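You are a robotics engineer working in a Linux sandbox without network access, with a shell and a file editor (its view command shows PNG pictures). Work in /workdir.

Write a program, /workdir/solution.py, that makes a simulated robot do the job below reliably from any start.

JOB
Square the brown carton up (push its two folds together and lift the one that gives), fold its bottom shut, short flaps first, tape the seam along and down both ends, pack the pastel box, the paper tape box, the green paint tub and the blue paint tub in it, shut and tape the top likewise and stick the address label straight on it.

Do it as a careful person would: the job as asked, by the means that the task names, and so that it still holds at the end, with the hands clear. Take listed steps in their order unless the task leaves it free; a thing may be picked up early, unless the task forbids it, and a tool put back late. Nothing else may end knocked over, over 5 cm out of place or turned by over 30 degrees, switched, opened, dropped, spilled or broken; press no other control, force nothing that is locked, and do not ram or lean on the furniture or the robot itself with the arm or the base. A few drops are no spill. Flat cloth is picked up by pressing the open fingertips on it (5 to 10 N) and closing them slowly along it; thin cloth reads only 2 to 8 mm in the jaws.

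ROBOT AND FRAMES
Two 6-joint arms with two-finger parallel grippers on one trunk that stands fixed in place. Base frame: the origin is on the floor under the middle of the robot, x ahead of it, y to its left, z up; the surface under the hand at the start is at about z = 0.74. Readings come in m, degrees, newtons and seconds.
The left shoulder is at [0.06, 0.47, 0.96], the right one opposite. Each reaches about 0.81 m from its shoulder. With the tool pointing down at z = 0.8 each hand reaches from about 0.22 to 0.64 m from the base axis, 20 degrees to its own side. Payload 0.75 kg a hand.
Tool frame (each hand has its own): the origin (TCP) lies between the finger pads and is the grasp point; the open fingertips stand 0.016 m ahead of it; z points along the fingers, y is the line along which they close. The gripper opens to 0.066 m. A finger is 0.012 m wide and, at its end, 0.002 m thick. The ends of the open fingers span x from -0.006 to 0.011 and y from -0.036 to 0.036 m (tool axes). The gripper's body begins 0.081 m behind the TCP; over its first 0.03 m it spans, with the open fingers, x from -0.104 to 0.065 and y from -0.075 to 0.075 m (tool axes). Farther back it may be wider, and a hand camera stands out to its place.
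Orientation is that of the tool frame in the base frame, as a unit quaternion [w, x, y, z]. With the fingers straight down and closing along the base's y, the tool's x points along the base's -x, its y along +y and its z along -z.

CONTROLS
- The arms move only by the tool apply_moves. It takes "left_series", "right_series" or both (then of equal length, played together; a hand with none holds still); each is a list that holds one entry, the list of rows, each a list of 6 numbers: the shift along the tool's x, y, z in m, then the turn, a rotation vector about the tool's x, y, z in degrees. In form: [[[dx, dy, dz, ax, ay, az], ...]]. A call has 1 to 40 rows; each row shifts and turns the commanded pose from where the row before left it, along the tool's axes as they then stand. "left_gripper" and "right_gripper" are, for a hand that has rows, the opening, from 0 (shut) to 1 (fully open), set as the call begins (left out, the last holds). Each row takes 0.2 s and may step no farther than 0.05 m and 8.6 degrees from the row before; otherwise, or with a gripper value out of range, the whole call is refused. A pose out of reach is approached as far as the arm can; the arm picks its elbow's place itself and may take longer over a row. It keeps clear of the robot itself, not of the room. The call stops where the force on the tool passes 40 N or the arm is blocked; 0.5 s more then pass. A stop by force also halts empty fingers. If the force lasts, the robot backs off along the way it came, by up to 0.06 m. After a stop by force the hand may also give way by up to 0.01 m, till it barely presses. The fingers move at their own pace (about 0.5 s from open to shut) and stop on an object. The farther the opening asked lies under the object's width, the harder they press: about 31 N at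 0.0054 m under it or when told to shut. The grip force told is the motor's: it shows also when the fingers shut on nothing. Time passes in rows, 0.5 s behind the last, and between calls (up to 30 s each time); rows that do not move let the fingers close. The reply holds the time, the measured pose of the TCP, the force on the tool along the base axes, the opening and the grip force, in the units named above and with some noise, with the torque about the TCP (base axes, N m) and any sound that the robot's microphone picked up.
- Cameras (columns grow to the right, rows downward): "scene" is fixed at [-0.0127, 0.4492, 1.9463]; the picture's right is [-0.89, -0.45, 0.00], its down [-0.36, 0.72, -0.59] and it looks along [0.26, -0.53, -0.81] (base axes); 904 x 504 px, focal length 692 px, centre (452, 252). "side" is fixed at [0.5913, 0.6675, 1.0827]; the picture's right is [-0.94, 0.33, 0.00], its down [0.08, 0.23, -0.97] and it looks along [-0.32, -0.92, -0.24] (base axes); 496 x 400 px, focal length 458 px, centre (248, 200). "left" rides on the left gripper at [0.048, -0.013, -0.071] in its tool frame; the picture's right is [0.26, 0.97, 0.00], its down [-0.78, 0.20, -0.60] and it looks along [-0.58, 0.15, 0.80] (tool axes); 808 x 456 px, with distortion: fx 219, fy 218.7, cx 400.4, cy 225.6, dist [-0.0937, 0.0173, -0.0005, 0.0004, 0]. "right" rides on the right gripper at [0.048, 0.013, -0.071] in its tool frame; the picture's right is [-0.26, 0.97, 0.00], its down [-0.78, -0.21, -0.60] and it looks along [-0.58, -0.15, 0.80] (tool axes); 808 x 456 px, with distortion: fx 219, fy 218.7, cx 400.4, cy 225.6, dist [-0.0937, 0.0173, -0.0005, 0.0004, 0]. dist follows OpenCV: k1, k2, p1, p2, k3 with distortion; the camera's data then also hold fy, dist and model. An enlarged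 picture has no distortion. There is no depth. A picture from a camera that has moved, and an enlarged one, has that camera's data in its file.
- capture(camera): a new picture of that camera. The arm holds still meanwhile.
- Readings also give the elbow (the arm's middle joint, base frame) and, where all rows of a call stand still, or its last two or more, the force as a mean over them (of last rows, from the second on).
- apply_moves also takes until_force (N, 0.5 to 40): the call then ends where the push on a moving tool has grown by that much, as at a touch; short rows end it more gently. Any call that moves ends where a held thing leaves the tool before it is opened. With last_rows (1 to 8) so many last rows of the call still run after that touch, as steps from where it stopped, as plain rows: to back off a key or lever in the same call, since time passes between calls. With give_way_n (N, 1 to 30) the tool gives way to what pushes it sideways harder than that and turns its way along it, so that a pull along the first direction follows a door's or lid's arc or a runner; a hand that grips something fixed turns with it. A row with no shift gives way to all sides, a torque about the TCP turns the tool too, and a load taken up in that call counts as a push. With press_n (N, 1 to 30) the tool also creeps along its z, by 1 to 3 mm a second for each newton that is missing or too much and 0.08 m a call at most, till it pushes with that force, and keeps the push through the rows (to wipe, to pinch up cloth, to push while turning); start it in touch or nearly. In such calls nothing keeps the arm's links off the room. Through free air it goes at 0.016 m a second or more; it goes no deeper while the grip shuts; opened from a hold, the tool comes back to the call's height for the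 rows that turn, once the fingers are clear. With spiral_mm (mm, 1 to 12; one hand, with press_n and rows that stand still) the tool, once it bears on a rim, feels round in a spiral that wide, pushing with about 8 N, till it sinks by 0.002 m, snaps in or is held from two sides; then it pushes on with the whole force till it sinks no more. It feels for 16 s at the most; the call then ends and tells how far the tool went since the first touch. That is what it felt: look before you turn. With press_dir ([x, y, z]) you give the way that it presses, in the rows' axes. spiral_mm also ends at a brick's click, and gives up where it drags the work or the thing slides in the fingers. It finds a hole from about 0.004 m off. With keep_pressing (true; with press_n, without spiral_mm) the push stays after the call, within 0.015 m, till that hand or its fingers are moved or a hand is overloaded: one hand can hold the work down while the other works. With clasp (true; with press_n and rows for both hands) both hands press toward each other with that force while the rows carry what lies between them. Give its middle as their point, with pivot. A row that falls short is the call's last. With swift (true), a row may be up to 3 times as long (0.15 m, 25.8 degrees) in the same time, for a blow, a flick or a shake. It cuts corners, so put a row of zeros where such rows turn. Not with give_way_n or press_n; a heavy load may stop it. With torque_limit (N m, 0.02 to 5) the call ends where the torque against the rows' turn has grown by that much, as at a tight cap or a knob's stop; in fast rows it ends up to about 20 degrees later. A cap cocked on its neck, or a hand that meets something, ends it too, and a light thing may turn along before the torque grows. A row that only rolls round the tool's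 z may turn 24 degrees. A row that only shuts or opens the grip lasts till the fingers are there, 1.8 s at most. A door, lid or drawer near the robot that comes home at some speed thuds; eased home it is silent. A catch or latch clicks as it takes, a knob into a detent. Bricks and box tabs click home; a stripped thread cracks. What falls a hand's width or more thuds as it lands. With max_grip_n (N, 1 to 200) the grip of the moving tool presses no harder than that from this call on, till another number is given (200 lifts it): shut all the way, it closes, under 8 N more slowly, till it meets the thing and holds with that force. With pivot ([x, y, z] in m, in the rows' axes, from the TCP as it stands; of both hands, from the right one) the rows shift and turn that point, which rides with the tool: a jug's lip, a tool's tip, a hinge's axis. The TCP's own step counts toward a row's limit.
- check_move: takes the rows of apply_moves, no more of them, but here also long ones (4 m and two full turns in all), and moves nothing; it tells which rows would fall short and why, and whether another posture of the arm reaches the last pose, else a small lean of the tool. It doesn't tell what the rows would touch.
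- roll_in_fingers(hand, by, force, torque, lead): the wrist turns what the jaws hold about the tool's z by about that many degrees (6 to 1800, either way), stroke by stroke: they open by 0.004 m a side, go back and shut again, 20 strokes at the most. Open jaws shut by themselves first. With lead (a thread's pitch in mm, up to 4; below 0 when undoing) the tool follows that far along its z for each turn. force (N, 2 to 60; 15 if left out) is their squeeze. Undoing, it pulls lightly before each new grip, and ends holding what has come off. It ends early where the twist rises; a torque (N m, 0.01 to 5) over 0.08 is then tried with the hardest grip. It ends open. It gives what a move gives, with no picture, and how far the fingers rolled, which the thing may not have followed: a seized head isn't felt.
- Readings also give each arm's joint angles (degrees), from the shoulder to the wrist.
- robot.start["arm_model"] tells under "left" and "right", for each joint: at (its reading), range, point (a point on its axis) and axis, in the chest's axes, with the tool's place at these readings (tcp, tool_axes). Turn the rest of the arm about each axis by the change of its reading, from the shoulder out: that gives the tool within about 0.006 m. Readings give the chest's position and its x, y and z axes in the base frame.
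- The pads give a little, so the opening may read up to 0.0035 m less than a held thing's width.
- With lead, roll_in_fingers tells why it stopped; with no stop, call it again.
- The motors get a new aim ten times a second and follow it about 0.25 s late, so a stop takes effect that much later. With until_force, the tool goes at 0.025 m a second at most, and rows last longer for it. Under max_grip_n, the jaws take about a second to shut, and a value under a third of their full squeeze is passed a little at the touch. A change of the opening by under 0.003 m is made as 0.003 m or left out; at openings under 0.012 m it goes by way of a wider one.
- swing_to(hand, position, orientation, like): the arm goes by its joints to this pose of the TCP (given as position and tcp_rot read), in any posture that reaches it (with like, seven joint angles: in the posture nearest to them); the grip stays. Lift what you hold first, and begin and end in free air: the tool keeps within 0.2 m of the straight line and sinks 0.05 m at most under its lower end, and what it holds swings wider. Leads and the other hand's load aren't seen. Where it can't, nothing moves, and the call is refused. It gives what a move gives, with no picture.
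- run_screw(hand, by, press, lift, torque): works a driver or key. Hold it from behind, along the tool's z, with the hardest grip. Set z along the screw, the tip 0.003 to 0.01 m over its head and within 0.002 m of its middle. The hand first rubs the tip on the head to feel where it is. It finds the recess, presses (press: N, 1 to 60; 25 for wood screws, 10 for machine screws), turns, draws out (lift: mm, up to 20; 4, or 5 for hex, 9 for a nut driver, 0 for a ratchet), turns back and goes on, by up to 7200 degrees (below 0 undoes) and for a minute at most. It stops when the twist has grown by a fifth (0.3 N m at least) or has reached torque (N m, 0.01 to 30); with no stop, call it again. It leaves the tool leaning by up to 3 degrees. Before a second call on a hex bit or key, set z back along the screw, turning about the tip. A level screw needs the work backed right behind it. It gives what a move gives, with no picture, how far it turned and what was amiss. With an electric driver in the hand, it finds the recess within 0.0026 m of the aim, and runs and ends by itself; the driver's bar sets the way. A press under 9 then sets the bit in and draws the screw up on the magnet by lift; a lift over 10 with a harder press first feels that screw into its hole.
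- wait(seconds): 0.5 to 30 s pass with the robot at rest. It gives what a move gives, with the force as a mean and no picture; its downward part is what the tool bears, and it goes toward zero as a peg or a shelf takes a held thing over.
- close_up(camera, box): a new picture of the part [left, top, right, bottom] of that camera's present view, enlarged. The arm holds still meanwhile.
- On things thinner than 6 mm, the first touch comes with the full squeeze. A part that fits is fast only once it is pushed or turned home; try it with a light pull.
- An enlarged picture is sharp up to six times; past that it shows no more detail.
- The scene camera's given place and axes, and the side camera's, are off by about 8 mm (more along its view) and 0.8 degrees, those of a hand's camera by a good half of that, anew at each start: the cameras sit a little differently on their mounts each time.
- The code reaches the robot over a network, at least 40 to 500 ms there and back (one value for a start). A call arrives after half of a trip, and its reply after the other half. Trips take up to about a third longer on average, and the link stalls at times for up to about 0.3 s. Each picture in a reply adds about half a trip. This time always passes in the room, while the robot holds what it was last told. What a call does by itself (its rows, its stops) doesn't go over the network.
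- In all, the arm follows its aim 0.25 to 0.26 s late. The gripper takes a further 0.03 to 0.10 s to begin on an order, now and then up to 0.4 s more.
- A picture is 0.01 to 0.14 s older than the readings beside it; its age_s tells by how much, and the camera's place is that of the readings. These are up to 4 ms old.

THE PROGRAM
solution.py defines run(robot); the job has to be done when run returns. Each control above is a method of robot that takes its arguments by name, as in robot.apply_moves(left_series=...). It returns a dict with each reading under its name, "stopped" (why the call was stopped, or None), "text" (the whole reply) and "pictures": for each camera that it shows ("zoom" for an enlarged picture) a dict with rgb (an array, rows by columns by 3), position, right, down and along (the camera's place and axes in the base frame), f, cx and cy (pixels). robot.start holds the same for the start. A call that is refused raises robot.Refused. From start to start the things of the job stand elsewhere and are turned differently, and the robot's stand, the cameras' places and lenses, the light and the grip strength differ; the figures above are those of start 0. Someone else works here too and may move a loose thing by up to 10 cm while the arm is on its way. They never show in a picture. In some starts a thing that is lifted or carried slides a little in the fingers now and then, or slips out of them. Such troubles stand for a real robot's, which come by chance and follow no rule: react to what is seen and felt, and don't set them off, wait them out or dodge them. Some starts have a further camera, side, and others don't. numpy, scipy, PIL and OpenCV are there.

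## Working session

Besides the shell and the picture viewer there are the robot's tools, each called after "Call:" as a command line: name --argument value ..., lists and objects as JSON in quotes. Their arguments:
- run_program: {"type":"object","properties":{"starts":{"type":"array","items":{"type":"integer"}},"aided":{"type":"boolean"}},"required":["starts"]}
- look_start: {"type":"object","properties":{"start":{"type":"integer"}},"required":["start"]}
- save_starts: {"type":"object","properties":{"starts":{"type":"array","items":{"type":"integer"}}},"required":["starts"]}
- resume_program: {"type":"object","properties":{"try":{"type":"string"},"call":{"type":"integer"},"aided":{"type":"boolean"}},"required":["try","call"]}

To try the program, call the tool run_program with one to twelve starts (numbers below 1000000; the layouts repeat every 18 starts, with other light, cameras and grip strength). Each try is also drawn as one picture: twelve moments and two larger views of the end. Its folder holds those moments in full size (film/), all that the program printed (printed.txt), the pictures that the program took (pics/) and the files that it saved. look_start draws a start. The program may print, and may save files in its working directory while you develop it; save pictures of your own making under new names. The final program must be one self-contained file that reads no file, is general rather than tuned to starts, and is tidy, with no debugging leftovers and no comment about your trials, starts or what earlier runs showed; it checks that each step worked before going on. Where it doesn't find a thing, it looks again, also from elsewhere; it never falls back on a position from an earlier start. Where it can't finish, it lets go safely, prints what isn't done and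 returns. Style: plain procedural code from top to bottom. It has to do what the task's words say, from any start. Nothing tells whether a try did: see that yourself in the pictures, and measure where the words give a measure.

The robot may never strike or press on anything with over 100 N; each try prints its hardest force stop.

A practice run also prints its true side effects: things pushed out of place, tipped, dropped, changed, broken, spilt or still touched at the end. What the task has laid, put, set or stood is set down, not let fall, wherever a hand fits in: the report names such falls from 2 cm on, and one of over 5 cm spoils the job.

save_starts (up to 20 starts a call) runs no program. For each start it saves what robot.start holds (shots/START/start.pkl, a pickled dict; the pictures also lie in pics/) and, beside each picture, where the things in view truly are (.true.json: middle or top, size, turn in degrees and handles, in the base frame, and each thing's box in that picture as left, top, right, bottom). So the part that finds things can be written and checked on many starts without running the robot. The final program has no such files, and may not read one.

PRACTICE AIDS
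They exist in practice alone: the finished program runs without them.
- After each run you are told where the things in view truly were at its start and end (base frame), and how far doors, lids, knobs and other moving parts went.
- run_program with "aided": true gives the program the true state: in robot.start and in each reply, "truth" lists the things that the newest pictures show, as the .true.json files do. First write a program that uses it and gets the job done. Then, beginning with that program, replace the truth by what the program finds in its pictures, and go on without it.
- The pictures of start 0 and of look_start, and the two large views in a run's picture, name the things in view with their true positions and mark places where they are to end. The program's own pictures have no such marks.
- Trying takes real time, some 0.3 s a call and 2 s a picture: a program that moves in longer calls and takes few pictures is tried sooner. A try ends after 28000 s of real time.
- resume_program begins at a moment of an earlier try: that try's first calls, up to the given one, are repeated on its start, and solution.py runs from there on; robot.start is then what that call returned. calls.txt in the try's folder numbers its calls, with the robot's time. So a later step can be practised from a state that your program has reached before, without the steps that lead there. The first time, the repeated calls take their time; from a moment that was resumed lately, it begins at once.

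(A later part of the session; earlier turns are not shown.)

```bash
cd /workdir; cat src/c_goods.py src/d_square.py
```

```text
# ----------------------------------------------------------- getting ready

SIDE = {'left': 1, 'right': -1}
STAND, STAND_EDGE = 0.833, 0.17
BITE = 0.013
# Length, width and height of the goods, and where they wait on the robot's stand.
GOODS = {
    'pastel box': (0.09, 0.052, 0.02, (0.02, 0.04)),
    'paper tape box': (0.085, 0.048, 0.03, (0.1, 0.04)),
    'green paint tub': (0.044, 0.044, 0.041, (0.02, -0.07)),
    'blue paint tub': (0.044, 0.044, 0.041, (0.1, -0.07)),
}
# Poses (x, y, z, yaw, pitch, roll) that see the flat carton from all round, with every joint moving.
VIEWS = {
    'right': [(0.42, -0.25, 0.95, 140, 20, -30), (0.26, -0.46, 0.96, 60, 45, 15), (0.27, -0.47, 0.98, 55, 45, 165),
              (0.2, -0.24, 0.96, 10, 45, 45), (0.26, -0.03, 0.95, -40, 45, -30), (0.21, -0.07, 0.96, -40, 45, 150)],
    'left': [(0.45, 0.12, 0.96, -105, 55, 0), (0.23, 0.18, 1.02, -75, 60, -30), (0.24, -0.03, 0.95, -50, 45, 135),
             (0.21, -0.1, 0.95, -25, 50, 0), (0.29, 0.1, 0.97, -75, 60, -135), (0.43, 0.17, 0.97, -100, 65, 180)],
}


def base_of(name):
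    return STAND if S['seen', name][0] < STAND_EDGE else TABLE


def carry_height():
    return 0.98 if ('seen', 'carton') in S else 0.935


def stretch(h, p, R):
    return np.linalg.norm(p - 0.2 * R[:, 2] - shoulder(h))


def drawn_in(h, p, R):
    """The pose, moved level toward the shoulder as far as the arm needs."""
    inward = -axes(heading(p - 0.2 * R[:, 2] - shoulder(h)))[0]
    while stretch(h, p, R) > 0.59:
        p = p + 0.005 * inward
    return p, R


def rise(h, z, **options):
    p, R = goal(h)
    if p[2] < z - 0.005:
        go(h, drawn_in(h, V(*p[:2], z), R), **options)


def rest(*hands):
    for h in hands:
        home = V(0.3, 0.36 * SIDE[h], 1.05)
        if np.linalg.norm(goal(h)[0] - home) > 0.005:
            rise(h, 1.0)
            swing(h, (home, aim(-20 * SIDE[h])), grip=OPEN)


def look_at(h, point, distance, yaw, pitch, roll=0):
    R = aim(yaw, pitch, roll)
    swing(h, drawn_in(h, point - distance * R[:, 2], R))
    return picture(h)


def get_ready():
    """Calibrate arms and cameras on the flat carton."""
    for attempt in range(3):
        rest(*HANDS)
        pics = [picture('scene')]
        for h, views in VIEWS.items():
            for view in views:
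                swing(h, (V(*view[:3]), aim(*view[3:])))
                pics.append(picture(h))
            rest(h)
        S['seen', 'flat carton'], share = calibrate(pics)
        wait(0.5)
        relax(*HANDS)
        if share > 0.6:
            return
    raise Failed('the flat carton was not made out')


def survey(names, attempt=0):
    """Find the rough places of things on the table or the stand."""
    rest('right')
    rise('left', 1.0)
    pics = [picture('scene')]
    areas = [(TABLE, (STAND_EDGE, -0.35), (0.68, 0.3))] + [(STAND, (-0.12, -0.3), (STAND_EDGE, 0.25))] * (attempt > 0)
    for x, y in [(0.44, 0.1), (0.28, 0.0)] + [(0.33, -0.13), (0.1, 0.0)] * (attempt > 0):
        pics.append(look_at('left', V(x, y, TABLE), 0.28, -20 - 25 * (attempt % 3), 15 * (x > 0.4) + 10 * (attempt % 2)))
    for name in names:
        S['seen', name] = max((match(pics, name, *area, TOPS[name][3], 0.003) for area in areas), key=lambda found: found[0])[1]


# --------------------------------------------------------------- the goods

def clearance(points, name):
    """How near some points come to the stand, the label, its feeder, the standing carton and the other goods."""
    label = S['seen', 'address label']
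    blocks = [(V(0, 0, 0), 2 * STAND_EDGE, 1.0, STAND - TABLE), (label, 0.06, 0.09, 0.08), (label + 0.038 * axes(label[2])[1], 0.12, 0.118, 0.08)]
    blocks += [(S['seen', other], *GOODS[other][:2], GOODS[other][2] + base_of(other) - TABLE) for other in GOODS if other != name]
    if ('seen', 'carton') in S:
        blocks += [(S['seen', 'carton'], 0.21, 0.15, 0.175), (S['seen', 'carton'], 0.2, 0.25, 0.15)]
    gaps = []
    for at, length, width, height in blocks:
        x, y, z = ((points - V(*at[:2], TABLE)) @ rot(Z, at[2])).T
        gaps.append(np.maximum(np.hypot(x, y) - width / 2 if length == width else oblong(x, y, length, width), z - height).min())
    return min(gaps)


def plan_grip(name):
    """The hand, pitch and axes with which a thing is best taken, and the room that the hand then has."""
    x, y, yaw = S['seen', name]
    body = [V(x, y, z) for x, z in ((0.045, -0.055), (0.065, -0.06), (-0.104, -0.095)) for y in (-0.03, 0, 0.03)]
    hand = np.vstack([finger(-1, OPEN), finger(1, OPEN), body])
    tip = V(x, y, base_of(name) + GOODS[name][2] - BITE)
    best = np.inf, None
    for h in HANDS:
        out = heading(tip - shoulder(h))
        ways = (yaw, yaw + 180) if 'box' in name else out + np.arange(-90, 91, 15)
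        for tilt, pitch, way in product((0, -6, 6), range(0, 36, 5), ways):
            p, R = put(tip, rot(axes(way)[0], tilt) @ aim(way, pitch))
            cost = pitch + 0.1 * abs(wrap(way - out)) + 2 * abs(tilt)
            if cost < best[0] and stretch(h, p + 0.05 * Z, R) < 0.594 and ik(h, p, R) is not None:
                room = clearance(hand @ R.T + p, name)
                best = min(best, (cost + 5000 * max(0.008 - room, 0), (h, pitch, R, room)), key=lambda plan: plan[0])
    if best[1] is None:
        raise Failed('the %s is out of reach' % name)
    return best[1]


def slide(h, start, end, force, grip, part=TIP):
    """Press on a thing at one (point, axes) and draw it over the table to another."""
    swing(h, drawn_in(h, *put(V(*start[0][:2], carry_height()), start[1])), grip=grip)
    go(h, put(start[0] + 0.012 * Z, start[1], part))
    settle(h)
    go(h, put(*start, part), step=0.005)
    S['push', h] = -force * Z
    go(h)
    go(h, put(*end, part), step=0.008, turn=2)
    S['push', h] = 0 * Z
    shift(h, 0.04 * Z, step=0.01)
    rise(h, carry_height())


def pull_clear(h, name, R):
    """Draw a box that is hemmed in to where there is more room."""
    top = V(*S['seen', name][:2], base_of(name) + GOODS[name][2])
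    free = max((top + 0.04 * axes(way)[0] for way in range(0, 360, 30)), key=lambda p: clearance(p[None], name))
    slide(h, (top, R), (free, R), 5, 0)


def find(h, name, base, attempt):
    """Look at a thing from close by, following it till it lies before the fingers."""
    for _ in range(3):
        top = V(*S['seen', name][:2], base + TOPS[name][2])
        far = np.linalg.norm((top - shoulder(h))[:2])
        pitch = np.clip(250 * (far - 0.52), 0, 40) + 15 * (attempt % 2)
        if not spot([look_at(h, top, 0.15, heading(top - shoulder(h)) + 30 * (attempt % 3) * SIDE[h], pitch)], name, base):
            return False
        if np.linalg.norm(S['seen', name][:2] - top[:2]) < 0.06:
            return True
    return False


def holds(h, width):
    return abs(S['gap', h] - width + 0.001) < 0.004


def grasp(h, name, R):
    """Check a thing's place from just above it, take it and lift it. False if it has moved or did not come along."""
    _, width, height, _ = GOODS[name]
    before, base = S['seen', name], base_of(name)
    above = put(V(*before[:2], base + height + 0.03), R)
    swing(h, drawn_in(h, V(*above[0][:2], carry_height()), above[1]), grip=OPEN)
    go(h, above)
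    if spot([picture(h)], name, base, 0.03) and np.linalg.norm(S['seen', name][:2] - before[:2]) < 0.015:
        x, y, yaw = S['seen', name]
        p, R = put(V(x, y, base + height - BITE), rot(Z, wrap(yaw - before[2], 180)) @ R)
        go(h, (p + 0.025 * Z, R))
        settle(h)
        go(h, (p, R), step=0.01)
        if lag(h)[2] < 0.007:
            go(h, grip=0, hold=4, max_grip_n=12)
            if holds(h, width):
                go(h, (p + 0.05 * Z, R), step=0.01)
                rise(h, carry_height())
                if holds(h, width):
                    S['taken'] = {h: (p, R)}
                    return True
        go(h, grip=OPEN, hold=1)
    rise(h, carry_height())
    return False


def release(h, gap):
    go(h, grip=gap, hold=2)
    S['taken'] = {}


def park(name):
    """Set one of the goods on the stand, out of the carton's way."""
    _, width, height, slot = GOODS[name]
    for attempt in range(8):
        h = min(HANDS, key=lambda h: np.linalg.norm(S['seen', name][:2] - shoulder(h)[:2]))
        rest(*set(HANDS) - {h})
        if not find(h, name, base_of(name), attempt):
            survey([name], attempt + 1)
            continue
        h, pitch, R, room = plan_grip(name)
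        rest(*set(HANDS) - {h})
        if room < 0.004 and 'box' in name and attempt < 3:
            pull_clear(h, name, R)
            continue
        if not grasp(h, name, R):
            continue
        p, R = put(V(*slot, STAND + height - BITE), aim(-90 * SIDE[h], pitch))
        swing(h, drawn_in(h, V(*p[:2], carry_height()), R))
        if not holds(h, width):
            release(h, OPEN)
            survey([name], attempt + 1)
            continue
        go(h, (p + 0.015 * Z, R))
        settle(h)
        go(h, (p - 0.001 * Z, R), step=0.005)
        release(h, OPEN)
        rise(h, carry_height())
        S['seen', name] = V(*slot, 90)
        return
    raise Failed('the %s could not be taken' % name)


def clear_table():
    if not any(find_gun(attempt) for attempt in range(3)):
        raise Failed('the tape gun was not found')
    survey(list(GOODS) + ['address label'])
    for name in sorted(GOODS, key=lambda name: -GOODS[name][2]):
        park(name)
    rest(*HANDS)
# ------------------------------------------------------ squaring the carton

def both(pose, *args):
    return {h: pose(h, *args) for h in HANDS}


def see_lying(pics, shears):
    """The middle of the wall that the carton lies on, its yaw and how far the carton stands open."""
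    x, y, yaw = S['seen', 'flat carton']
    fits = [fit(pics, lambda x: lying(*x), [x, y, yaw, shear], [0.01, 0.02, 5, 15], 'tan', (25, 15, 8, 4, 3)) for shear in shears]
    (x, y, yaw, shear), share = max(fits, key=lambda found: found[1])
    if share < 0.45:
        return None
    S['seen', 'flat carton'] = V(x, y, yaw)
    return V(x, y, TABLE), yaw, shear


def look_round(middle, attempt, hands=HANDS):
    """Pictures of the carton from both sides and from the scene camera."""
    for h in hands:
        rise(h, middle[2] + 0.16)
    views = {h: aim(-(65 + 12 * attempt) * SIDE[h], 38) for h in hands}
    for h, R in views.items():
        swing(h, drawn_in(h, middle - R @ V(-0.05, 0, 0.27 + 0.01 * attempt), R), grip=OPEN)
    return [picture(name) for name in hands + ('scene',)]


def find_lying(shears):
    for attempt in range(4):
        pics = look_round(V(*S['seen', 'flat carton'][:2], TABLE + 0.05) - 0.04 * Y, attempt)
        if attempt or max(shears) < 10:
            S['seen', 'flat carton'] = spot_flat(pics)
        found = see_lying(pics, shears if attempt == 0 else range(2, 100, 16))
        if found:
            return found
    raise Failed('the carton was not made out')


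def bring_flat():
    """Draw the flat carton to where both arms reach its folds, clear of the label and the gun."""
    label, gun = S['seen', 'address label'], S['seen', 'tape gun']
    y = min(-0.13, label[1] - 0.2) if label[0] < 0.5 else -0.13
    target = V(0.32, max(y, gun[1] + 0.35), TABLE)
    for attempt in range(4):
        c, yaw, shear = find_lying([2])
        if np.linalg.norm(c - target) < 0.02 and abs(yaw + 90) < 6 or attempt == 3 or shear > 10:
            return c, yaw
        rest('left')
        slide('right', (c + 0.08 * axes(yaw)[0] + 0.0075 * Z, aim(yaw + 90)), (target - 0.08 * Y + 0.0075 * Z, aim(0)), 8, OPEN)
        S['seen', 'flat carton'] = V(*target[:2], -90)


def at_fold(h, c, yaw, shear, out=0.0, up=0.0):
    """The edge of the shut fingertips in the crease of a fold. Past square the carton rises on its left."""
    (u, v), tilt = axes(yaw), np.clip(0.7 * (shear - 90), 0, 30)
    if h == 'left':
        (co, si), length, R = cs(180 - tilt), 0.2, aim(yaw, 40 + 1.5 * tilt, -90)
    else:
        (co, si), length, R = cs(shear - tilt), 0.14, aim(yaw + 180, 30 + 0.3 * shear, 90)
    fold = c - 0.01 * v + (0.1 + length * co - SIDE[h] * out) * u + (0.0036 + length * si - 0.0005 * SIDE[h] + up) * Z
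    return put(fold, R, TIP + 0.002 * Y * np.sign(R[2, 1]))


def push_folds(c, yaw, shear, attempt):
    """Push the two folds together and lift the right one, on past square, since the card springs back."""
    u = axes(yaw)[0]
    up = {'left': (0, 0, 0.001, -0.001)[attempt % 4], 'right': (0, 0.0015, 0, -0.0015)[attempt % 4]}
    pose = lambda h, angle, out=0.0, above=0.0: at_fold(h, c, yaw, angle, out, above + up[h])
    arc = lambda angles: {h: [pose(h, angle) for angle in angles] for h in HANDS}
    for h in HANDS:
        swing(h, pose(h, shear, 0.025, 0.08), grip=0)
    move(both(pose, shear, 0.015, 0.008), max_grip_n=200)
    move(both(pose, shear, 0.008), step=0.004)
    settle(*HANDS, within=0.0008)
    move(both(pose, shear, -0.001), step=0.003)
    opened = True
    if shear < 12:
        for force, angle in ((9, 2), (14, 2), (14, 7), (10, 14), (6, 25), (3, 35), (0, 42)):
            for h in HANDS:
                S['push', h] = force * (1 + 0.1 * attempt) * SIDE[h] * u
            move(both(pose, angle), step=0.004, hold=1)
        opened = (lag('right') - lag('left')) @ u < 0.008
        shear = 42
    if opened:
        move(arc(np.r_[np.arange(shear + 5, 90, 8), 95, 103, 111, 119, 126, 133]), step=0.008)
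        wait(45)
        move(arc([126, 119, 111, 103, 96, 90, 82]), step=0.008)
    else:
        move(arc([33, 25, 14, 2]), step=0.005)
    away = lambda h, out, up: (goal(h)[0] - out * SIDE[h] * u + up * Z, None)
    move({h: [away(h, 0.03, 0.005), away(h, 0.06, 0.08)] for h in HANDS}, step=0.012)


def square_up():
    c, yaw = bring_flat()
    shear = 2
    for attempt in range(6):
        push_folds(c, yaw, shear, attempt)
        c, yaw, shear = S['tube'] = find_lying([80, 2, 20, 50])
        if shear > 70:
            return
    raise Failed('the carton did not stay square')
```

```bash
cd /workdir; cat src/e_carton.py src/f_tape.py
```

```text
# ------------------------------------------------------ the standing carton

ON_FLAPS, ON_BOTTOM = 0.861, 0.7923
LID = 0.0523
LOW = V(0.010, 0, 0.016)
# Where the carton is worked on (x, y, yaw), bottom up and top up.
WORK = {ON_FLAPS: V(0.31, -0.12, -15), ON_BOTTOM: V(0.342, -0.13, -27)}


def frame():
    """The standing carton's middle, its yaw, and its axes along and across the seam."""
    x, y, yaw = S['seen', 'carton']
    return (V(x, y, S['level']), yaw) + axes(yaw)


def standing(short, x, y, yaw, shear, right, left):
    low = (0 if S['level'] == ON_FLAPS else 90,) * 4
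    return posed(carton(shear, low, (right, short, left, short)), V(x, y, S['level']), rot(Z, yaw))


def see_carton(short, long, hands=HANDS):
    """Look at the standing carton, whose upper flaps should be at these angles. Gives the long flaps' true angles."""
    for attempt in range(4):
        pics = look_round(frame()[0], attempt, hands)
        at, guesses = S['seen', 'carton'], [(short, long)]
        if attempt:
            at = match(pics, 'carton', S['level'], at[:2] - 0.13, at[:2] + 0.13, at[2] + np.arange(-30, 31, 10), 0.006)[1]
            guesses += [(0, min(long, 0)), (95, min(long, 0)), (95, 52)]
        fits = [fit(pics, lambda x: standing(a, *x), [*at, 90, b, b], [0.02, 0.02, 10, 5, 12, 12], 'tan', (30, 18, 10, 5, 3))
                for a, b in guesses]
        x, share = max(fits, key=lambda found: found[1])
        if share > 0.52:
            S['seen', 'carton'] = x[:3]
            return x[4:]
    return None


def find_carton(short, long, hands=HANDS):
    found = see_carton(short, long, hands)
    if found is None:
        raise Failed('the carton was not made out')
    return found


def clasp(pose, start, end, lift):
    """Squeeze the carton between the open hands, lift it, turn it and set it down: pose(hand, point, share done, gap)."""
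    inward = lambda h, done: pose(h, start, done, 0)[0] - pose(h, start, done, 1)[0]
    for h in HANDS:
        swing(h, pose(h, start + 0.13 * Z, 0, 0.04), grip=OPEN)
    move({h: [pose(h, start, 0, gap) for gap in (0.035, 0.022)] for h in HANDS})
    settle(*HANDS)
    gap = 0.003
    move(both(pose, start, 0, gap), step=0.004)
    for force in (4, 6, 8):
        for h in HANDS:
            S['push', h] = force * inward(h, 0.5)
        move(both(pose, start, 0, gap), hold=1)
        gap -= np.mean([lag(h) @ inward(h, 0) for h in HANDS])
    first, last = V(*start[:2], lift), V(*end[:2], lift)
    S['taken'] = both(goal)
    move(both(pose, first, 0, gap), step=0.006)
    move({h: [pose(h, first + (last - first) * t, t, gap) for t in np.linspace(0, 1, 19)] for h in HANDS}, turn=5.1)
    move(both(pose, end + 0.025 * Z, 1, gap), step=0.012)
    move(both(pose, end - 0.001 * Z, 1, gap), step=0.004)
    S['push', 'left'], S['push', 'right'], S['taken'] = 0 * Z, 0 * Z, {}
    move({h: [pose(h, end + up * Z, 1, gap) for up, gap in ((0, 0.02), (0.04, 0.045), (0.17, 0.045))] for h in HANDS}, step=0.015)


def stand_up():
    """Turn the lying carton onto its top flaps, by its short walls."""
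    def pose(h, point, done, gap):
        R = rot(u, -90 * done) @ aim(yaw + 90 - 90 * SIDE[h], 90, -90 * SIDE[h])
        return put(point - SIDE[h] * (0.1036 + gap) * u, R)

    for attempt in range(3):
        c, yaw, shear = S['tube']
        u, v = axes(yaw)
        last = V(0.315, -0.14, ON_FLAPS + 0.012)
        clasp(pose, c + 0.09 * Z + 0.09 / np.tan(np.radians(shear)) * u - 0.012 * v, last, 0.92)
        S['level'], S['seen', 'carton'], S['long'] = ON_FLAPS, V(*(last - 0.0164 * v)[:2], yaw), 0
        if see_carton(0, 0) is not None:
            return
        S['tube'] = find_lying([80, 50])
    raise Failed('the carton did not stand')


def fold_short():
    """Push the short flaps in, and pinch each to its wall for a while, so that it springs back no farther than level."""
    c, yaw, u, v = frame()

    def pose(h, inside, up):
        R = aim(yaw + 90 - 90 * SIDE[h], 17, -90 * SIDE[h])
        inner = TIP + OPEN / 2 * Y * np.sign(R[2, 1])
        return put(c - SIDE[h] * (0.1018 - inside) * u + (0.047 + up) * Z, R, inner)

    arc = [(r * cs(angle)[1] - 0.002 * cs(angle)[0], r * cs(angle)[0]) for angle, r in ((-15, 0.055), (0, 0.055), (25, 0.052), (50, 0.046), (75, 0.041))]
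    for h in HANDS:
        swing(h, pose(h, -0.03, 0.1), grip=OPEN)
    move(both(pose, *arc[0]))
    settle(*HANDS)
    move({h: [pose(h, *at) for at in arc + [(0.04, 0), (0.0375, -0.016)]] for h in HANDS}, step=0.007)
    for gap in (0.04, 0.025, 0.017, 0.0125):
        set_jaws(gap, max_grip_n=200)
    wait(20)
    set_jaws(OPEN)
    move({h: [pose(h, 0.04, 0.03), pose(h, 0.02, 0.11)] for h in HANDS}, step=0.012)


def bring_carton(short, long):
    """Draw the carton by a long flap to where both arms can work on it."""
    target = WORK[S['level']]
    for attempt in range(3):
        if np.linalg.norm((S['seen', 'carton'] - target) / V(0.012, 0.015, 5)) < 1:
            return
        pinch = lambda x, y, yaw: (V(x, y, S['level'] + 0.09) - 0.072 * axes(yaw)[1], aim(yaw, 0, 180))
        here = S['seen', 'carton']
        p, R = pinch(*here)
        swing('right', (p + 0.07 * Z, R), grip=0.045)
        settle('right')
        go('right', (p, R), step=0.015)
        go('right', grip=0, hold=2)
        go('right', *[pinch(*(here + (target - here) * t)) for t in np.linspace(0, 1, 9)], step=0.01, turn=3)
        go('right', grip=0.04, hold=1)
        shift('right', 0.08 * Z)
        S['seen', 'carton'] = target
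        find_carton(short, long)


def fold_long(start):
    """Push both long flaps shut at once and let the creases set. False if they met the short flaps."""
    c, yaw, u, v = frame()

    def pose(h, angle, out=0.0, up=0.0):
        (co, si), r = cs(angle), 0.055 - 0.012 * np.clip(angle / 90, 0, 1)
        point = c + SIDE[h] * (0.0718 - r * si + 0.002 * co + out) * v + (0.0505 + r * co + 0.002 * si + up) * Z
        return put(point, aim(yaw - 90 * SIDE[h], 56), LOW)

    start = 1.25 * start - 18
    for h in HANDS:
        swing(h, pose(h, start, 0.025, 0.1), grip=OPEN)
    move(both(pose, start, 0.025))
    settle(*HANDS)
    move({h: [pose(h, angle) for angle in np.linspace(start, 30, 8)] for h in HANDS}, step=0.008)
    free = (lag('left') - lag('right')) @ v < 0.015
    if free:
        move({h: [pose(h, angle) for angle in (45, 60, 75, 90)] for h in HANDS}, step=0.008)
        S['push', 'left'] = S['push', 'right'] = -8 * Z
        move(both(pose, 90))
        wait(20)
        S['push', 'left'] = S['push', 'right'] = 0 * Z
    move({h: [pose(h, 90, 0.01, 0.05), pose(h, 90, 0.06, 0.12)] if free else [pose(h, start, 0.025), pose(h, start, 0.025, 0.1)] for h in HANDS}, step=0.012)
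    return free


def fold_shut():
    """Fold the upper flaps, the short ones first. The long ones spring half open again."""
    long = S['long']
    for attempt in range(3):
        fold_short()
        find_carton(95, long)
        if S['level'] == ON_FLAPS:
            bring_carton(95, long)
        free = fold_long(long)
        long = find_carton(95, 52 if free else long)
        if long.min() > 35:
            return
        long = long.min()
    raise Failed('the flaps did not fold')


def flip():
    """Turn the carton end over end, by its long walls. The hands are staggered, to clear the stand and the label."""
    def pose(h, point, done, gap):
        way = yaw * (1 - done)
        u, v = axes(way)
        R = rot(v, 25 - 180 * done) @ aim(way - 90 * SIDE[h], 82 + 20 * done, 180)
        return put(point + SIDE[h] * ((0.0736 + gap) * v - 0.012 * rot(v, -180 * done) @ u), R)

    end = V(0.312, -0.125, ON_BOTTOM)
    for attempt in range(3):
        c, yaw, _, _ = frame()
        clasp(pose, c - 0.017 * Z, end + 0.017 * Z, 0.945)
        S['level'], S['seen', 'carton'] = ON_BOTTOM, V(*end[:2], 0)
        if see_carton(0, 0) is not None:
            return
        S['level'] = ON_FLAPS
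        find_carton(95, 90)
    raise Failed('the carton did not turn over')


def splay():
    """Bend the long top flaps outward, to make room for the hand, and draw the carton to its place by them."""
    def pose(h, at, angle, r=0.058, up=0.0):
        co, si = cs(angle)
        point = V(*at[:2], ON_BOTTOM + 0.0505 + r * co + up) + SIDE[h] * (0.0718 + r * si) * axes(at[2])[1]
        return point, aim(at[2] - 90 * SIDE[h], max(angle, 15), -90 * SIDE[h])

    here, target = S['seen', 'carton'], WORK[ON_BOTTOM]
    for h in HANDS:
        swing(h, pose(h, here, 8, 0.058, 0.07), grip=0.05)
    settle(*HANDS)
    move(both(pose, here, 8), step=0.01)
    set_jaws(0, max_grip_n=200)
    move({h: [pose(h, here, angle) for angle in np.linspace(15, 82, 8)] for h in HANDS}, step=0.008)
    wait(20)
    move({h: [pose(h, here, angle) for angle in (70, 60, 48)] for h in HANDS}, step=0.01)
    move({h: [pose(h, here + (target - here) * t, 48) for t in np.linspace(0, 1, 7)] for h in HANDS}, step=0.01)
    set_jaws(0.03)
    move({h: [pose(h, target, 48, 0.1), pose(h, target, 48, 0.1, 0.07)] for h in HANDS}, step=0.015)
    S['seen', 'carton'] = target
    S['long'] = find_carton(0, -47).min()
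# ------------------------------------------------------------------- taping

# In the gun's own axes: its roller, its nose, the middle of its roll, and where the handle is taken.
ROLLER, NOSE, ROLL, HANDLE = V(0.1415, -0.051, 0), V(0.153, -0.015, -0.029), V(0.037, 0.010, 0), V(-0.055, -0.015, -0.002)
HANDLE_WIDTH = 0.0227
TAIL = 0.05


def find_gun(attempt):
    """Look for the gun, from afar unless its place is known, and then from above its handle."""
    if attempt or ('seen', 'tape gun') not in S:
        pics = [picture('scene'), look_at('right', V(0.42, -0.5, TABLE), 0.3, 25 * (attempt % 3), 10)]
        S['seen', 'tape gun'] = match(pics, 'tape gun', TABLE, (0.22, -0.72), (0.62, -0.28), TOPS['tape gun'][3], 0.004)[1]
    for _ in range(3):
        x, y, yaw = S['seen', 'tape gun']
        if not spot([look_at('right', V(x, y, TABLE + 0.05) - 0.03 * axes(yaw)[0], 0.2, yaw, 10, 180)], 'tape gun'):
            return False
        if np.linalg.norm(S['seen', 'tape gun'][:2] - (x, y)) < 0.03:
            return True
    return False


def see_hang():
    """Where the fingers hold the gun and how far it has swung in them, from the outline of its roll. False if it isn't there."""
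    pic, (p, R) = picture('right'), S['at', 'right']

    def model(x):
        G = R @ aim(0, x[3], 180).T
        return posed([drum(ROLL, 0.053, 0.024)], p - G @ x[:3], G)

    x, share = fit([pic], model, [-0.06, -0.015, -0.007, 50], [0.008, 0.003, 0.003, 4], 'tan', (40, 30, 18, 10, 5, 3))
    S['hang'] = V(x[0], HANDLE[1], x[2]), x[3]
    return share > 0.35 and abs(x[3] - 50) < 10 and abs(x[0] + 0.06) < 0.015


def take_gun():
    """Lift the gun with a light grip, so that it swings till its handle rests against the hand, and then hold it fast."""
    rise('right', 1.0)
    for attempt in range(5):
        if not find_gun(attempt):
            continue
        x, y, yaw = S['seen', 'tape gun']
        S.setdefault('gun home', V(x, y, yaw))
        p, R = V(x, y, TABLE + 0.029) + rot(Z, yaw) @ HANDLE, aim(yaw, 10, 180)
        go('right', (p - 0.05 * R[:, 2], R), grip=0.06)
        settle('right')
        go('right', (p, R), step=0.012)
        if lag('right')[2] < 0.007:
            go('right', grip=0, hold=5, max_grip_n=12)
        if holds('right', HANDLE_WIDTH):
            S['load', 'right'], S['hang'] = 0.35, (HANDLE, 50)
            go('right', *gun_arc(S['seen', 'tape gun'])[::-1], (p + 0.2 * Z, R), step=0.012)
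            set_jaws(0, ['right'], max_grip_n=200)
            if holds('right', HANDLE_WIDTH) and see_hang():
                return
            lay_gun()
        go('right', grip=0.06, hold=2)
        rise('right', 1.0)
    raise Failed('the tape gun could not be taken')


def gun_arc(at):
    """The hand's way down to the table when the gun's nose rests on it."""
    G, arm = rot(Z, at[2]), V(S['hang'][0][0], *HANDLE[1:]) - NOSE
    return [(V(*at[:2], TABLE + 0.029) + G @ (NOSE + rot(Y, angle) @ arm), aim(at[2], 10, 180)) for angle in range(40, -1, -8)]


def lay_gun():
    arc = gun_arc(S['gun home'])
    p, R = arc[0]
    swing('right', (p + 0.08 * Z, R))
    go('right', (p + 0.01 * Z, R), step=0.015)
    go('right', *arc, step=0.012, max_grip_n=15)
    S['load', 'right'], S['seen', 'tape gun'] = 0.0, S['gun home']
    go('right', grip=0.06, hold=2)
    shift('right', -0.1 * R[:, 2])


def gun_pose(along, up, lean, aside=0.0):
    """The hand's pose that has the roller so far along the seam and above the lid, the gun leaning so far from level."""
    c, _, u, v = frame()
    co, si = cs(lean)
    x, y = co * u - si * Z, si * u + co * Z
    G, (held, swung) = np.c_[x, y, np.cross(x, y)], S['hang']
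    return c + along * u + aside * v + (LID + up) * Z + G @ (held - ROLLER), G @ aim(0, swung, 180)


def roll(*way):
    """Take the roller through places (along, up, lean); gives the sounds that were heard."""
    S['heard'] = []
    go('right', *[gun_pose(*at) for at in way], step=0.005, turn=2)
    return S['heard']


def hold_lid(point, R, force):
    """Press the long flaps shut with the left hand."""
    swing('left', put(point + 0.08 * Z, R, LOW), grip=OPEN)
    settle('left')
    go('left', put(point, R, LOW), step=0.008)
    for share in (0.7, 1, 1.25):
        S['push', 'left'] = -share * force * Z
        go('left', hold=3)
        if share >= 1 and lag('left')[2] < 0.002:
            return


def let_lid():
    S['push', 'left'] = 0 * Z
    shift('left', 0.06 * Z, step=0.008)


def lay_tape():
    """Tape up the far end, along the seam and down the near end, and cut. Gives the rips heard on each of the three."""
    c, yaw, u, v = frame()
    top, gap = c + LID * Z, S['gap', 'right']
    hold_lid(top - 0.06 * u, aim(yaw, 40), 18)
    swing('right', gun_pose(0.13, 0.06, 100, -0.13))
    go('right', gun_pose(0.135, 0.0, 104, -0.06), gun_pose(0.13, -TAIL, 110), step=0.012)
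    settle('right')
    for along in (0.088, 0.082, 0.076):
        far = roll((along + 0.012, -TAIL, 110), (along, -TAIL, 110), (along, -0.025, 110))
        if 'rip' in far:
            break
    roll((along + 0.002, -0.005, 110), (0.106, 0.012, 108), (0.1, 0.024, 102), (0.088, 0.024, 95), (0.088, 0.012, 92))
    S['push', 'right'] = -5 * Z
    lid = roll((0.06, 0.012, 86), (0.04, 0.012, 82))
    let_lid()
    shift('left', 0.1 * v - 0.02 * u)
    hold_lid(top + 0.056 * v, aim(yaw - 90, 50), 14)
    lid = lid + roll((0, 0.012, 76), (-0.05, 0.012, 66), (-0.095, 0.012, 50), (-0.108, 0.011, 48))
    S['push', 'right'] = 0 * Z
    roll((-0.12, 0.013, 46), (-0.135, 0.01, 42), (-0.135, -0.015, 36), (-0.112, -0.015, 36))
    for along in np.arange(-0.106, -0.085, 0.004):
        near = roll((along, -0.018, 36))
        if 'rip' in near or S['gap', 'right'] > gap + 0.0008:
            break
    near = near + roll((along + 0.001, -0.03, 36), (along + 0.001, -TAIL, 36))
    for lean in (44, 52, 60):
        if roll((along, -TAIL, lean))[-1:] == ['snap']:
            break
    roll((-0.15, -0.04, lean))
    go('right', gun_pose(-0.15, 0.05, lean), step=0.015)
    let_lid()
    shift('left', 0.08 * v + 0.04 * Z)
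    go('right', gun_pose(0, 0.08, 70), gun_pose(0.05, 0.08, 70, -0.12))
    return [sounds.count('rip') for sounds in (far, lid, near)]


def tape_seam():
    S.pop('gun home', None)
    for attempt in range(3):
        take_gun()
        find_carton(95, 52, ('left',))
        far, lid, near = lay_tape()
        lay_gun()
        if find_carton(95, 90).min() > 80 and far and lid > 5 and near:
            return
    raise Failed('the tape did not take')
```

```bash
cd /workdir; cat src/g_pack.py src/h_run.py dev/full.py dev/mk.py dev/dbg.py dev/off.py dev/sub.py dev/t25.py
```

```text
# ------------------------------------------------------------------ packing

# Each thing's place in the carton: along and across the seam, the height that it stands on, and the hand's tilt.
PACKING = {
    'pastel box': (0.059, 0.016, 0.750, 22),
    'paper tape box': (-0.002, 0.016, 0.7436, 0),
    'green paint tub': (-0.002, 0.040, 0.7736, 0),
    'blue paint tub': (-0.002, -0.008, 0.7736, 0),
}


def lower_in(name):
    """Set what the right hand holds into the carton. False if it was lost on the way."""
    c, yaw, u, v = frame()
    (_, width, height, _), (along, across, base, tilt) = GOODS[name], PACKING[name]
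    R, point = rot(v, -tilt) @ aim(yaw + 90, 10), c + along * u + across * v
    low = base + (height - BITE) * cs(tilt)[0] + width / 2 * cs(tilt)[1]
    at = lambda z: put(V(*point[:2], z), R)
    swing('right', at(0.97))
    go('right', at(low + 0.1))
    settle('right')
    if not holds('right', width):
        release('right', width + 0.008)
        go('right', at(0.97))
        return False
    go('right', at(low + 0.02), step=0.012)
    go('right', at(low), step=0.004)
    release('right', width + 0.008)
    go('right', at(low + 0.02), step=0.007)
    go('right', at(0.97), step=0.015)
    S['seen', name] = V(*point[:2], yaw + 90)
    return True


def pack(name):
    for attempt in range(8):
        rest('left')
        c, _, u, v = frame()
        if not find('right', name, base_of(name), attempt):
            survey([name], attempt + 1)
        elif oblong(*(S['seen', name][:2] - c[:2]) @ np.c_[u, v][:2], 0.2, 0.14) < 0:
            return
        elif base_of(name) == TABLE:
            park(name)
        else:
            way = 90 + wrap(S['seen', name][2] - 90, 180) if 'box' in name else 90
            if grasp('right', name, aim(way, 10)) and lower_in(name):
                return
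    raise Failed('the %s could not be packed' % name)


def pack_all():
    for name in PACKING:
        pack(name)
    S['long'] = find_carton(0, S['long']).min()


# ---------------------------------------------------------------- the label

def take_label():
    """Pinch the end that stands out over the feeder and draw the label off. Gives the hand's axes in the label's."""
    for attempt in range(5):
        rise('left', 1.0)
        for _ in range(2):
            x, y, yaw = S['seen', 'address label']
            seen = spot([look_at('left', V(x, y, 0.815) - 0.02 * axes(yaw + 90)[0], 0.13, yaw + 90 - 15 * attempt, 25)], 'address label')
        if not seen:
            survey(['address label'], attempt)
            continue
        x, y, yaw = S['seen', 'address label']
        w = axes(yaw + 90)[0]
        askew = np.clip(-108 - yaw, -20, 12)
        R, end = rot(Z, yaw + 90) @ rot(Y, 22) @ aim(askew, 90, 90), V(x, y, 0.815) - 0.029 * w
        back = -0.04 * axes(yaw + 90 + askew)[0]
        swing('left', put(end + back + 0.13 * Z, R), grip=0.03)
        go('left', put(end + back + 0.005 * Z, R))
        settle('left')
        go('left', put(end, R), step=0.008)
        go('left', grip=0, hold=3, max_grip_n=200)
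        go('left', put(end - 0.03 * w + 0.005 * Z, R), put(end - 0.07 * w + 0.02 * Z, R), step=0.005)
        go('left', put(end - 0.08 * w + 0.15 * Z, R), step=0.015)
        if S['gap', 'left'] > 0.0002:
            return rot(Y, 35) @ aim(askew, 90, 90)
    raise Failed('the address label could not be taken')


def dab(point, R):
    go('right', put(point + 0.012 * Z, R, LOW))
    go('right', put(point, R, LOW), step=0.004)
    S['push', 'right'] = -6 * Z
    go('right', hold=2)


def ease_off():
    S['push', 'right'] = 0 * Z
    shift('right', 0.012 * Z, step=0.006)


def stick_label():
    """Lay the label's free end on the lid beside the seam, hold that down, let go and press the rest."""
    rest('right')
    held = take_label()
    find_carton(95, 90, ('right',))
    c, yaw, u, v = frame()
    middle, R, press = c + LID * Z + 0.02 * u + 0.036 * v, rot(Z, yaw) @ held, aim(yaw + 90, 15)
    at = lambda up, back=0.0: put(middle + (0.045 - back - np.sqrt(0.074 ** 2 - (1.05 * up) ** 2)) * u + up * Z, R)
    swing('left', (at(0.052)[0] + 0.05 * Z, R))
    go('left', (at(0.052)[0] + 0.012 * Z, R))
    settle('left')
    go('left', *[at(up) for up in (0.05, 0.042, 0.035, 0.028)], step=0.004)
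    swing('right', put(middle + 0.03 * u + 0.08 * Z, press, LOW), grip=0)
    settle('right')
    dab(middle + 0.03 * u, press)
    go('left', grip=0.008, hold=2)
    go('left', at(0.032, 0.03), step=0.005)
    go('left', (at(0.032, 0.06)[0] + 0.06 * Z, R))
    ease_off()
    for along in (0.012, -0.005, -0.022, -0.037):
        dab(middle + along * u, press)
        ease_off()
    rest('right', 'left')
    S['seen', 'stuck label'] = V(*middle[:2], yaw)
    if not any(find('right', 'stuck label', c[2] + LID, attempt) for attempt in range(3)):
        raise Failed('the label is not seen on the lid')
    if abs(wrap(S['seen', 'stuck label'][2] - yaw, 180)) > 8:
        raise Failed('the label sits askew')
# ------------------------------------------------------------------ the job

STEPS = [
    ('look the table over', get_ready),
    ('set the goods aside', clear_table),
    ('square the carton up', square_up),
    ('stand it bottom up', stand_up),
    ('fold the bottom shut', fold_shut),
    ('tape the bottom', tape_seam),
    ('turn the carton over', flip),
    ('open its top wide', splay),
    ('pack the goods', pack_all),
    ('fold the top shut', fold_shut),
    ('tape the top', tape_seam),
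    ('stick the label on', stick_label),
]


def let_go():
    """Put back whatever is held and take the hands away."""
    S['push', 'left'] = S['push', 'right'] = 0 * Z
    if S['load', 'right']:
        rise('right', 1.2)
        lay_gun()
    if S['taken']:
        move({h: [drawn_in(h, V(*p[:2], goal(h)[0][2]), R), (p, R)] for h, (p, R) in S['taken'].items()}, step=0.01)
    set_jaws(OPEN)
    rest('right', 'left')


def run(robot):
    begin(robot)
    for k, (_, step) in enumerate(STEPS):
        try:
            step()
        except (Failed, robot.Refused) as reason:
            print('Stopped, as %s. Not done: %s.' % (reason, '; '.join(name for name, _ in STEPS[k:])))
            break
    try:
        let_go()
    except (Failed, robot.Refused) as reason:
        print('The hands are not clear, as %s.' % reason)
traced('see_carton','lay_tape','see_hang','fold_long','find_lying')
def loud(name,bad):
    g=globals()[name]
    def w(*a,**k):
        r=g(*a,**k)
        if bad(r): log('%4d'%S['n'],'!!',name,[x for x in a if isinstance(x,(str,int))],r); tell_of(*[x for x in a if isinstance(x,str) and len(x)>6]) if any(isinstance(x,str) and len(x)>6 for x in a) else 0
        return r
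    globals()[name]=w
for _n in('grasp','find','lower_in','find_gun'): loud(_n,lambda r:not r)
after('fold_short',lambda r:tell('short'))
after('fold_long',lambda r,*a:tell('long'))
after('push_folds',lambda r,*a:tell('pushed'))
after('lay_tape',lambda r:(tell('taped'),inhand()))
after('lay_gun',lambda r:tell_of('gun'))
after('lower_in',lambda r,n:inbox(n))
after('take_label',lambda r:lab('off'))
after('see_hang',lambda r:overlay('g') if not r else 0)
after('see_carton',lambda r,*a:overlay('c') if S['fit'][1]<0.56 else 0)
def staged(k,f):
    def g():
        if k<S.get('step',0): return
        log('==',k,STEPS[k][0]); f(); S['step']=k+1
        if k>1: tell()
        mark('%d'%(k+1))
        if k in(5,8,11): peek('scene',frame()[0],0.22)
    return g
STEPS=[(n,staged(k,globals()[f.__name__])) for k,(n,f) in enumerate(STEPS)]
_b2=begin
def begin(robot): _b2(robot); S['mute']=True; S.setdefault('taken',{})
def print(*a): builtins.print(*a); log(*a)
_run=run
@guarded
def run(robot):
    _run(robot)
    if 'level' in S: lab('end'); tell_of('paint','pastel','paper')
#!/usr/bin/env python3
"""mk.py exp [run ck]: solution.py = src/*.py + dev/dbg.py + dev/exp.py"""
import sys,pickle,base64,zlib,glob
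res=None
if len(sys.argv)>2:
    run=glob.glob('/workdir/runs/%s*'%(sys.argv[2] if '_' in sys.argv[2] else sys.argv[2].zfill(3)+'_'))[0]
    raw=open(run+'/ck_%s.pkl'%sys.argv[3],'rb').read(); res=base64.b64encode(zlib.compress(raw)).decode()
    print('resume try',run.split('/')[-1],'call',pickle.loads(raw)['n'])
src='RESUME=%r\n'%res+'\n\n'.join(open(f).read() for f in sorted(glob.glob('/workdir/src/*.py')))+open('/workdir/dev/dbg.py').read()+open('/workdir/dev/%s.py'%sys.argv[1]).read()
compile(src,'s','exec')
open('/workdir/solution.py','w').write(src)

# ---- development only
import pickle,base64,zlib,builtins,time
def log(*a):
    with open('log.txt','a') as f: f.write(' '.join(str(x) for x in a)+'\n')
def ints(v): return ','.join('%d'%round(x) for x in v)
_call=call; _begin=begin; _send=send
def call(name,**k):
    r=_call(name,**k); S['n']=S.get('n',0)+1; S['t']=r.get('time_s',S.get('t',0))
    if r.get('truth'):
        S['truth']={t['name']:t for t in r['truth']}
    ex=[l[:110] for l in r['text'].split('\n') if (l.startswith('heard') and not (S.get('mute') and set(l[6:].replace(',',' ').split())<={'rip'})) or 'out of reach' in l or 'would meet' in l]
    if r.get('stopped') or ex: log('%4d >>'%S['n'],name,(r.get('stopped') or '')[:100],*ex)
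    return r
def begin(robot):
    if RESUME:
        S.update(pickle.loads(zlib.decompress(base64.b64decode(RESUME)))); S['robot']=robot
        for h in HANDS: S.setdefault(('push',h),np.zeros(3))
        if ('order','left') in S: return
        old=dict(S); _begin(robot); S.update({k:old[k] for k in old if k in('n','truth','boxyaw') or k[0]=='cam'})
        S['offset','left']=V(-1.2,-0.2,-0.2,2.6,1.8,-4.2); S['offset','right']=V(-0.9,0.5,-0.3,2.3,0.3,-3.0)
        wait(0.5); relax(*HANDS); return
    _begin(robot)
    S['truth']={t['name']:t for t in robot.start.get('truth',[])}
    for c in ('scene','side'):
        if c in robot.start['pictures']: S['cam',c]={k:v for k,v in robot.start['pictures'][c].items() if k!='rgb'}
def show(tag='',hs=HANDS):
    for h in ([hs] if isinstance(hs,str) else hs):
        log('%4d %s %s %s lag %s F %s g %.1f q %s'%(S['n'],tag,h[0],ints(S['at',h][0]*1000),ints(lag(h)*1000),ints(S['force',h]),S['gap',h]*1000,ints(joints(h))))
def mark(name):
    pickle.dump({k:v for k,v in S.items() if k!='robot'},open('ck_%s.pkl'%name,'wb')); log('MARK',name,S['n'],'t %d'%S.get('t',0))
def _project(pic,P):
    d=np.array(P)-pic['position']; return pic['f']*(d@pic['right'])/(d@pic['along'])+pic['cx'],pic['f']*(d@pic['down'])/(d@pic['along'])+pic['cy']
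def peek(cam,P=None,size=0.3):
    if P is None: return call('capture',camera=cam)
    c=S['cam',cam]; u,v=_project(c,P); d=np.linalg.norm(np.array(P)-c['position']); s=c['f']*size/d/2
    H,W=int(c['cy']*2),int(c['cx']*2); sx=s*W/H
    return call('close_up',camera=cam,box=[int(max(0,u-sx)),int(max(0,v-s)),int(min(W,u+sx)),int(min(H,v+s))])
def now(n): return S['truth'].get('brown carton '+n,{}).get('now')
def true_shear():
    for n in ('left wall','right wall'):
        if now(n) is not None: return now(n)
    return 180-now('back wall') if now('back wall') is not None else -1
def true_box():
    T=S['truth']; g=lambda n:V(*T['brown carton'+n]['centre']) if 'brown carton'+n in T else None
    yaw=T['brown carton']['yaw'] if 'brown carton' in T else S.get('boxyaw',0); S['boxyaw']=yaw
    l,r,f,b=g(' left wall'),g(' right wall'),g(''),g(' back wall')
    if l is not None and r is not None: return (l+r)/2,heading(r-l)
    if f is not None and b is not None: return (f+b)/2,yaw
    return None,yaw
def tell(tag=''):
    if not S.get('truth'): return
    c,yaw=true_box(); T=S['truth']; o=[]
    for e,m in (('bottom','B'),('top','T')):
        o.append(m+' '+' '.join('%s%s'%(s[0],'?' if now(s+' '+e+' flap') is None else '%d'%round(now(s+' '+e+' flap'))) for s in ('left','right','front','back')))
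    log('       B',tag,'?' if c is None else ints(c*1000),'yaw %.0f'%yaw,'tilt',T.get('brown carton',{}).get('tilt'),'lw %.1f'%true_shear(),'|',' | '.join(o))
def tell_of(*keys):
    for n,t in S.get('truth',{}).items():
        if any(k in n for k in keys) and 'centre' in t: log('       T',n,ints(V(*t['centre'])*1000),'yaw',t.get('yaw'),'tilt',t.get('tilt'),t.get('foot_top_z'))
TRUE={'tape gun':'blue tape gun','flat carton':'brown carton'}
_match=match
def match(pics,name,base,low,high,yaws,cell):
    r=_match(pics,name,base,low,high,yaws,cell); t=S.get('truth',{}).get(TRUE.get(name,name))
    if (cell<0.002 or high[0]-low[0]>0.3) and not (S.get('mute') and r[0]>1.5*TOPS[name][4] and name!='tape gun'):
        log('%4d   match'%S['n'],name,'%.2f'%r[0],ints(r[1]*V(1000,1000,1)),'' if not t else 'err '+ints(np.r_[1000*(r[1][:2]-t['centre'][:2]),wrap(r[1][2]-t['yaw'],180)*(len(yaws)>1)]))
    return r
_fit=fit
def fit(pics,model,x,spread,kind,reaches):
    r=_fit(pics,model,x,spread,kind,reaches); S['fit']=r
    if len(x)<20 and not S.get('quiet'): log('%4d   fit'%S['n'],'%.2f'%r[1],ints(r[0][:2]*1000),' '.join('%.1f'%a for a in r[0][2:]))
    S['lastfit']=None; LAST[:]=[pics,model(r[0]),kind]
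    return r
LAST=[]
def overlay(tag):
    pics,parts,kind=LAST; ims=[]
    for p in pics[:4]:
        im=np.clip(p['rgb'],0,255).astype(np.uint8).copy(); im[p['free']==0]//=2
        pts=project(p,np.vstack([k[0] for k in parts])); w,at,out,n=edges(p,parts,kind,3)
        lo,hi=np.clip(pts.min(0)-20,0,im.shape[1::-1]).astype(int),np.clip(pts.max(0)+20,0,im.shape[1::-1]).astype(int)
        if (hi-lo).min()<10: continue
        k=min(400/(hi-lo)[0],290/(hi-lo)[1]); im=cv2.resize(im[lo[1]:hi[1],lo[0]:hi[0]],None,fx=k,fy=k)
        for a in (pts-lo+0.5)*k: cv2.circle(im,(int(a[0]),int(a[1])),0,(0,0,255),-1)
        for a in (at-lo+0.5)*k: cv2.circle(im,(int(a[0]),int(a[1])),1,(255,0,0),-1)
        ims.append(np.pad(im[:290,:400],((0,290-min(290,im.shape[0])),(0,400-min(400,im.shape[1])),(0,0))))
    if ims: cv2.imwrite('fit_%04d_%s.png'%(S['n'],tag),np.hstack(ims)[...,::-1])
def traced(*names):
    for n in names:
        def make(n,f):
            def g(*a,**k):
                r=f(*a,**k); log('%4d'%S['n'],n,*[x if isinstance(x,str) else np.round(x,3).tolist() for x in a if not isinstance(x,(dict,list,tuple))],'->',r if not isinstance(r,(tuple,np.ndarray)) else [x if isinstance(x,str) else np.round(x,3).tolist() for x in r]); return r
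            return g
        globals()[n]=make(n,globals()[n])
def guarded(f):
    def run(robot):
        import traceback
        try: f(robot)
        except Exception: log(traceback.format_exc()[-600:])
        log('END call',S.get('n'),'t %d'%S.get('t',0))
    return run
def inhand():
    p,Rt=S['at','right']; t=S['truth'].get('blue tape gun')
    if t: log('       gun in tool',ints(Rt.T@(V(*t['centre'])-p)*1000),'tilt',t['tilt'],t['foot_top_z'])
def after(name,f):
    g=globals()[name]
    def w(*a,**k):
        r=g(*a,**k); f(r,*a); return r
    globals()[name]=w
def ends(tag):
    c,yaw,u,v=frame(); top=c+LID*Z; ims=[]; rise('right',1.0)
    for s in(1,-1):
        R=aim(yaw+(90 if s<0 else 0),0,(180 if s>0 else -90)); p=top+s*0.15*u+0.02*Z
        R=aim(yaw+40,10,140) if s>0 else aim(yaw+60,0,60)
        swing('right',drawn_in('right',p+0.1*Z,R),grip=OPEN); go('right',drawn_in('right',p,R)); pic=picture('right'); rise('right',1.0)
        a,b=np.meshgrid(np.arange(-0.08,0.08,0.0005),np.arange(-0.01,0.11,0.0005))
        im=np.clip(cv2.remap(pic['rgb'],np.float32(project(pic,top+s*0.1036*u+a[...,None]*v-b[...,None]*Z)),None,cv2.INTER_LINEAR)*1.3,0,255).astype(np.uint8)
        for k in range(11): cv2.line(im,(0,20+20*k),(30 if k%5 else 60,20+20*k),(255,0,0),1)
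        ims.append(im)
    R=aim(yaw+90,10,0); swing('right',drawn_in('right',top+0.1*Z+0.03*v,R)); pic=picture('right')
    a,b=np.meshgrid(np.arange(-0.12,0.12,0.000667),np.arange(-0.08,0.08,0.000667))
    ims.append(np.clip(cv2.remap(pic['rgb'],np.float32(project(pic,top+a[...,None]*u-b[...,None]*v)),None,cv2.INTER_LINEAR),0,255).astype(np.uint8)[:240])
    cv2.imwrite('ends_%s.png'%tag,np.hstack(ims)[...,::-1])
def trace_roll():
    g=roll
    def w(*way):
        r=g(*way); log('%4d    roll'%S['n'],ints(V(*way[-1])*V(1000,1000,1)),' '.join(r),'lag',ints(rot(Z,-frame()[1])@lag('right')*1000),'g %.1f'%(S['gap','right']*1000)); return r
    globals()['roll']=w
def lab(tag):
    t=S['truth'].get('address label'); p,R=S['at','left']; c,yaw,u,v=frame()
    if t: log('%4d   label'%S['n'],tag,ints(V(*t['centre'])*1000),'yaw',t['yaw'],'tilt',t['tilt'],t.get('foot_top_z'),'in tool',ints(R.T@(V(*t['centre'])-p)*1000),'on box',ints(rot(Z,-yaw)@(V(*t['centre'])-c)*1000),'%.0f'%wrap(t['yaw']-yaw+90,180),'gap %.2f'%(S['gap','left']*1000),'lag',ints(lag('left')*1000))

def inbox(name):
    c,yaw,u,v=frame(); t=S['truth'].get(name); old=S['seen',name]
    if t: log('       in box',name,ints(rot(Z,-yaw)@(V(*t['centre'])-V(*c[:2],TABLE))*1000),'yaw %d'%wrap(t['yaw']-yaw-90,180),'tilt',t['tilt'])
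exec(open('/workdir/dev/kin1.py').read())
import pickle,json,glob
from PIL import Image
def raw(f):
    d=json.load(open(f[:-4]+'.json')); d['rgb']=np.array(Image.open(f).convert('RGB')); return d
def load(f,gap=OPEN):
    d=raw(f); name=f[:-4].split('_')[-1]
    if name in HANDS:
        s=SIDE[name]; M=np.c_[V(0.26*s,0.97,0),V(-0.78,0.205*s,-0.6),V(-0.58,0.15*s,0.8)]; U,_,W=np.linalg.svd(M); M=U@W
        U,_,W=np.linalg.svd(np.c_[d['right'],d['down'],d['along']]@M.T); R=U@W
        p=np.array(d['position'])-R@V(0.048,-0.013*s,-0.071); off=S['offset',name]; S['offset',name]=np.zeros(6)
        L=LIMITS.copy(); LIMITS[:,0]-=10; LIMITS[:,1]+=10; q=ik(name,p,R)
        LIMITS[:]=L; S['offset',name]=off; S['read',name]=q; S['gap',name]=gap
    return prepare(name,d)
def state(run,ck): S.update(pickle.load(open('/workdir/runs/%s/ck_%s.pkl'%(run,ck),'rb')))
_s=open('/workdir/dev/dbg.py').read(); exec(_s[_s.index('LAST=[]'):_s.index('def traced')])
def sub(f,*pairs):
    s=open(f).read()
    for a,b in pairs:
        assert s.count(a)==1,(f,a,s.count(a)); s=s.replace(a,b)
    open(f,'w').write(s)
exec(open('/workdir/dev/off.py').read())
def score(pics,name,base,near,span):
    yaws=TOPS[name][3]; at=match(pics,name,base,near-span,near+span,yaws,0.003)[1]
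    return match(pics,name,base,at[:2]-0.008,at[:2]+0.008,at[2]+np.arange(-8,9),0.001)
state('083_start7',8)
for n in (411,414,430,433,435,437,439,441):
    s,at=score([load('runs/083_start7/pics/%d_right.png'%n)],'paper tape box',STAND,V(0.1,0.04),0.12); print(n,'%.2f'%s,ints(at*V(1000,1000,1)))
from lays import layout
for run in ('083_start7','083_start8','077_start11'):
    state(run,1 if '083' in run else 'a'); t=layout(int(run.split('start')[1]))['paper tape box']; print(run,t['centre'],t['yaw'])
    for f in sorted(glob.glob('runs/%s/pics/*_left.png'%run))[7:14]:
        s,at=score([load(f)],'paper tape box',TABLE,V(*t['centre'][:2]),0.12); print(f[-12:],'%.2f'%s,ints(at*V(1000,1000,1)),end=' | ')
    print()
```

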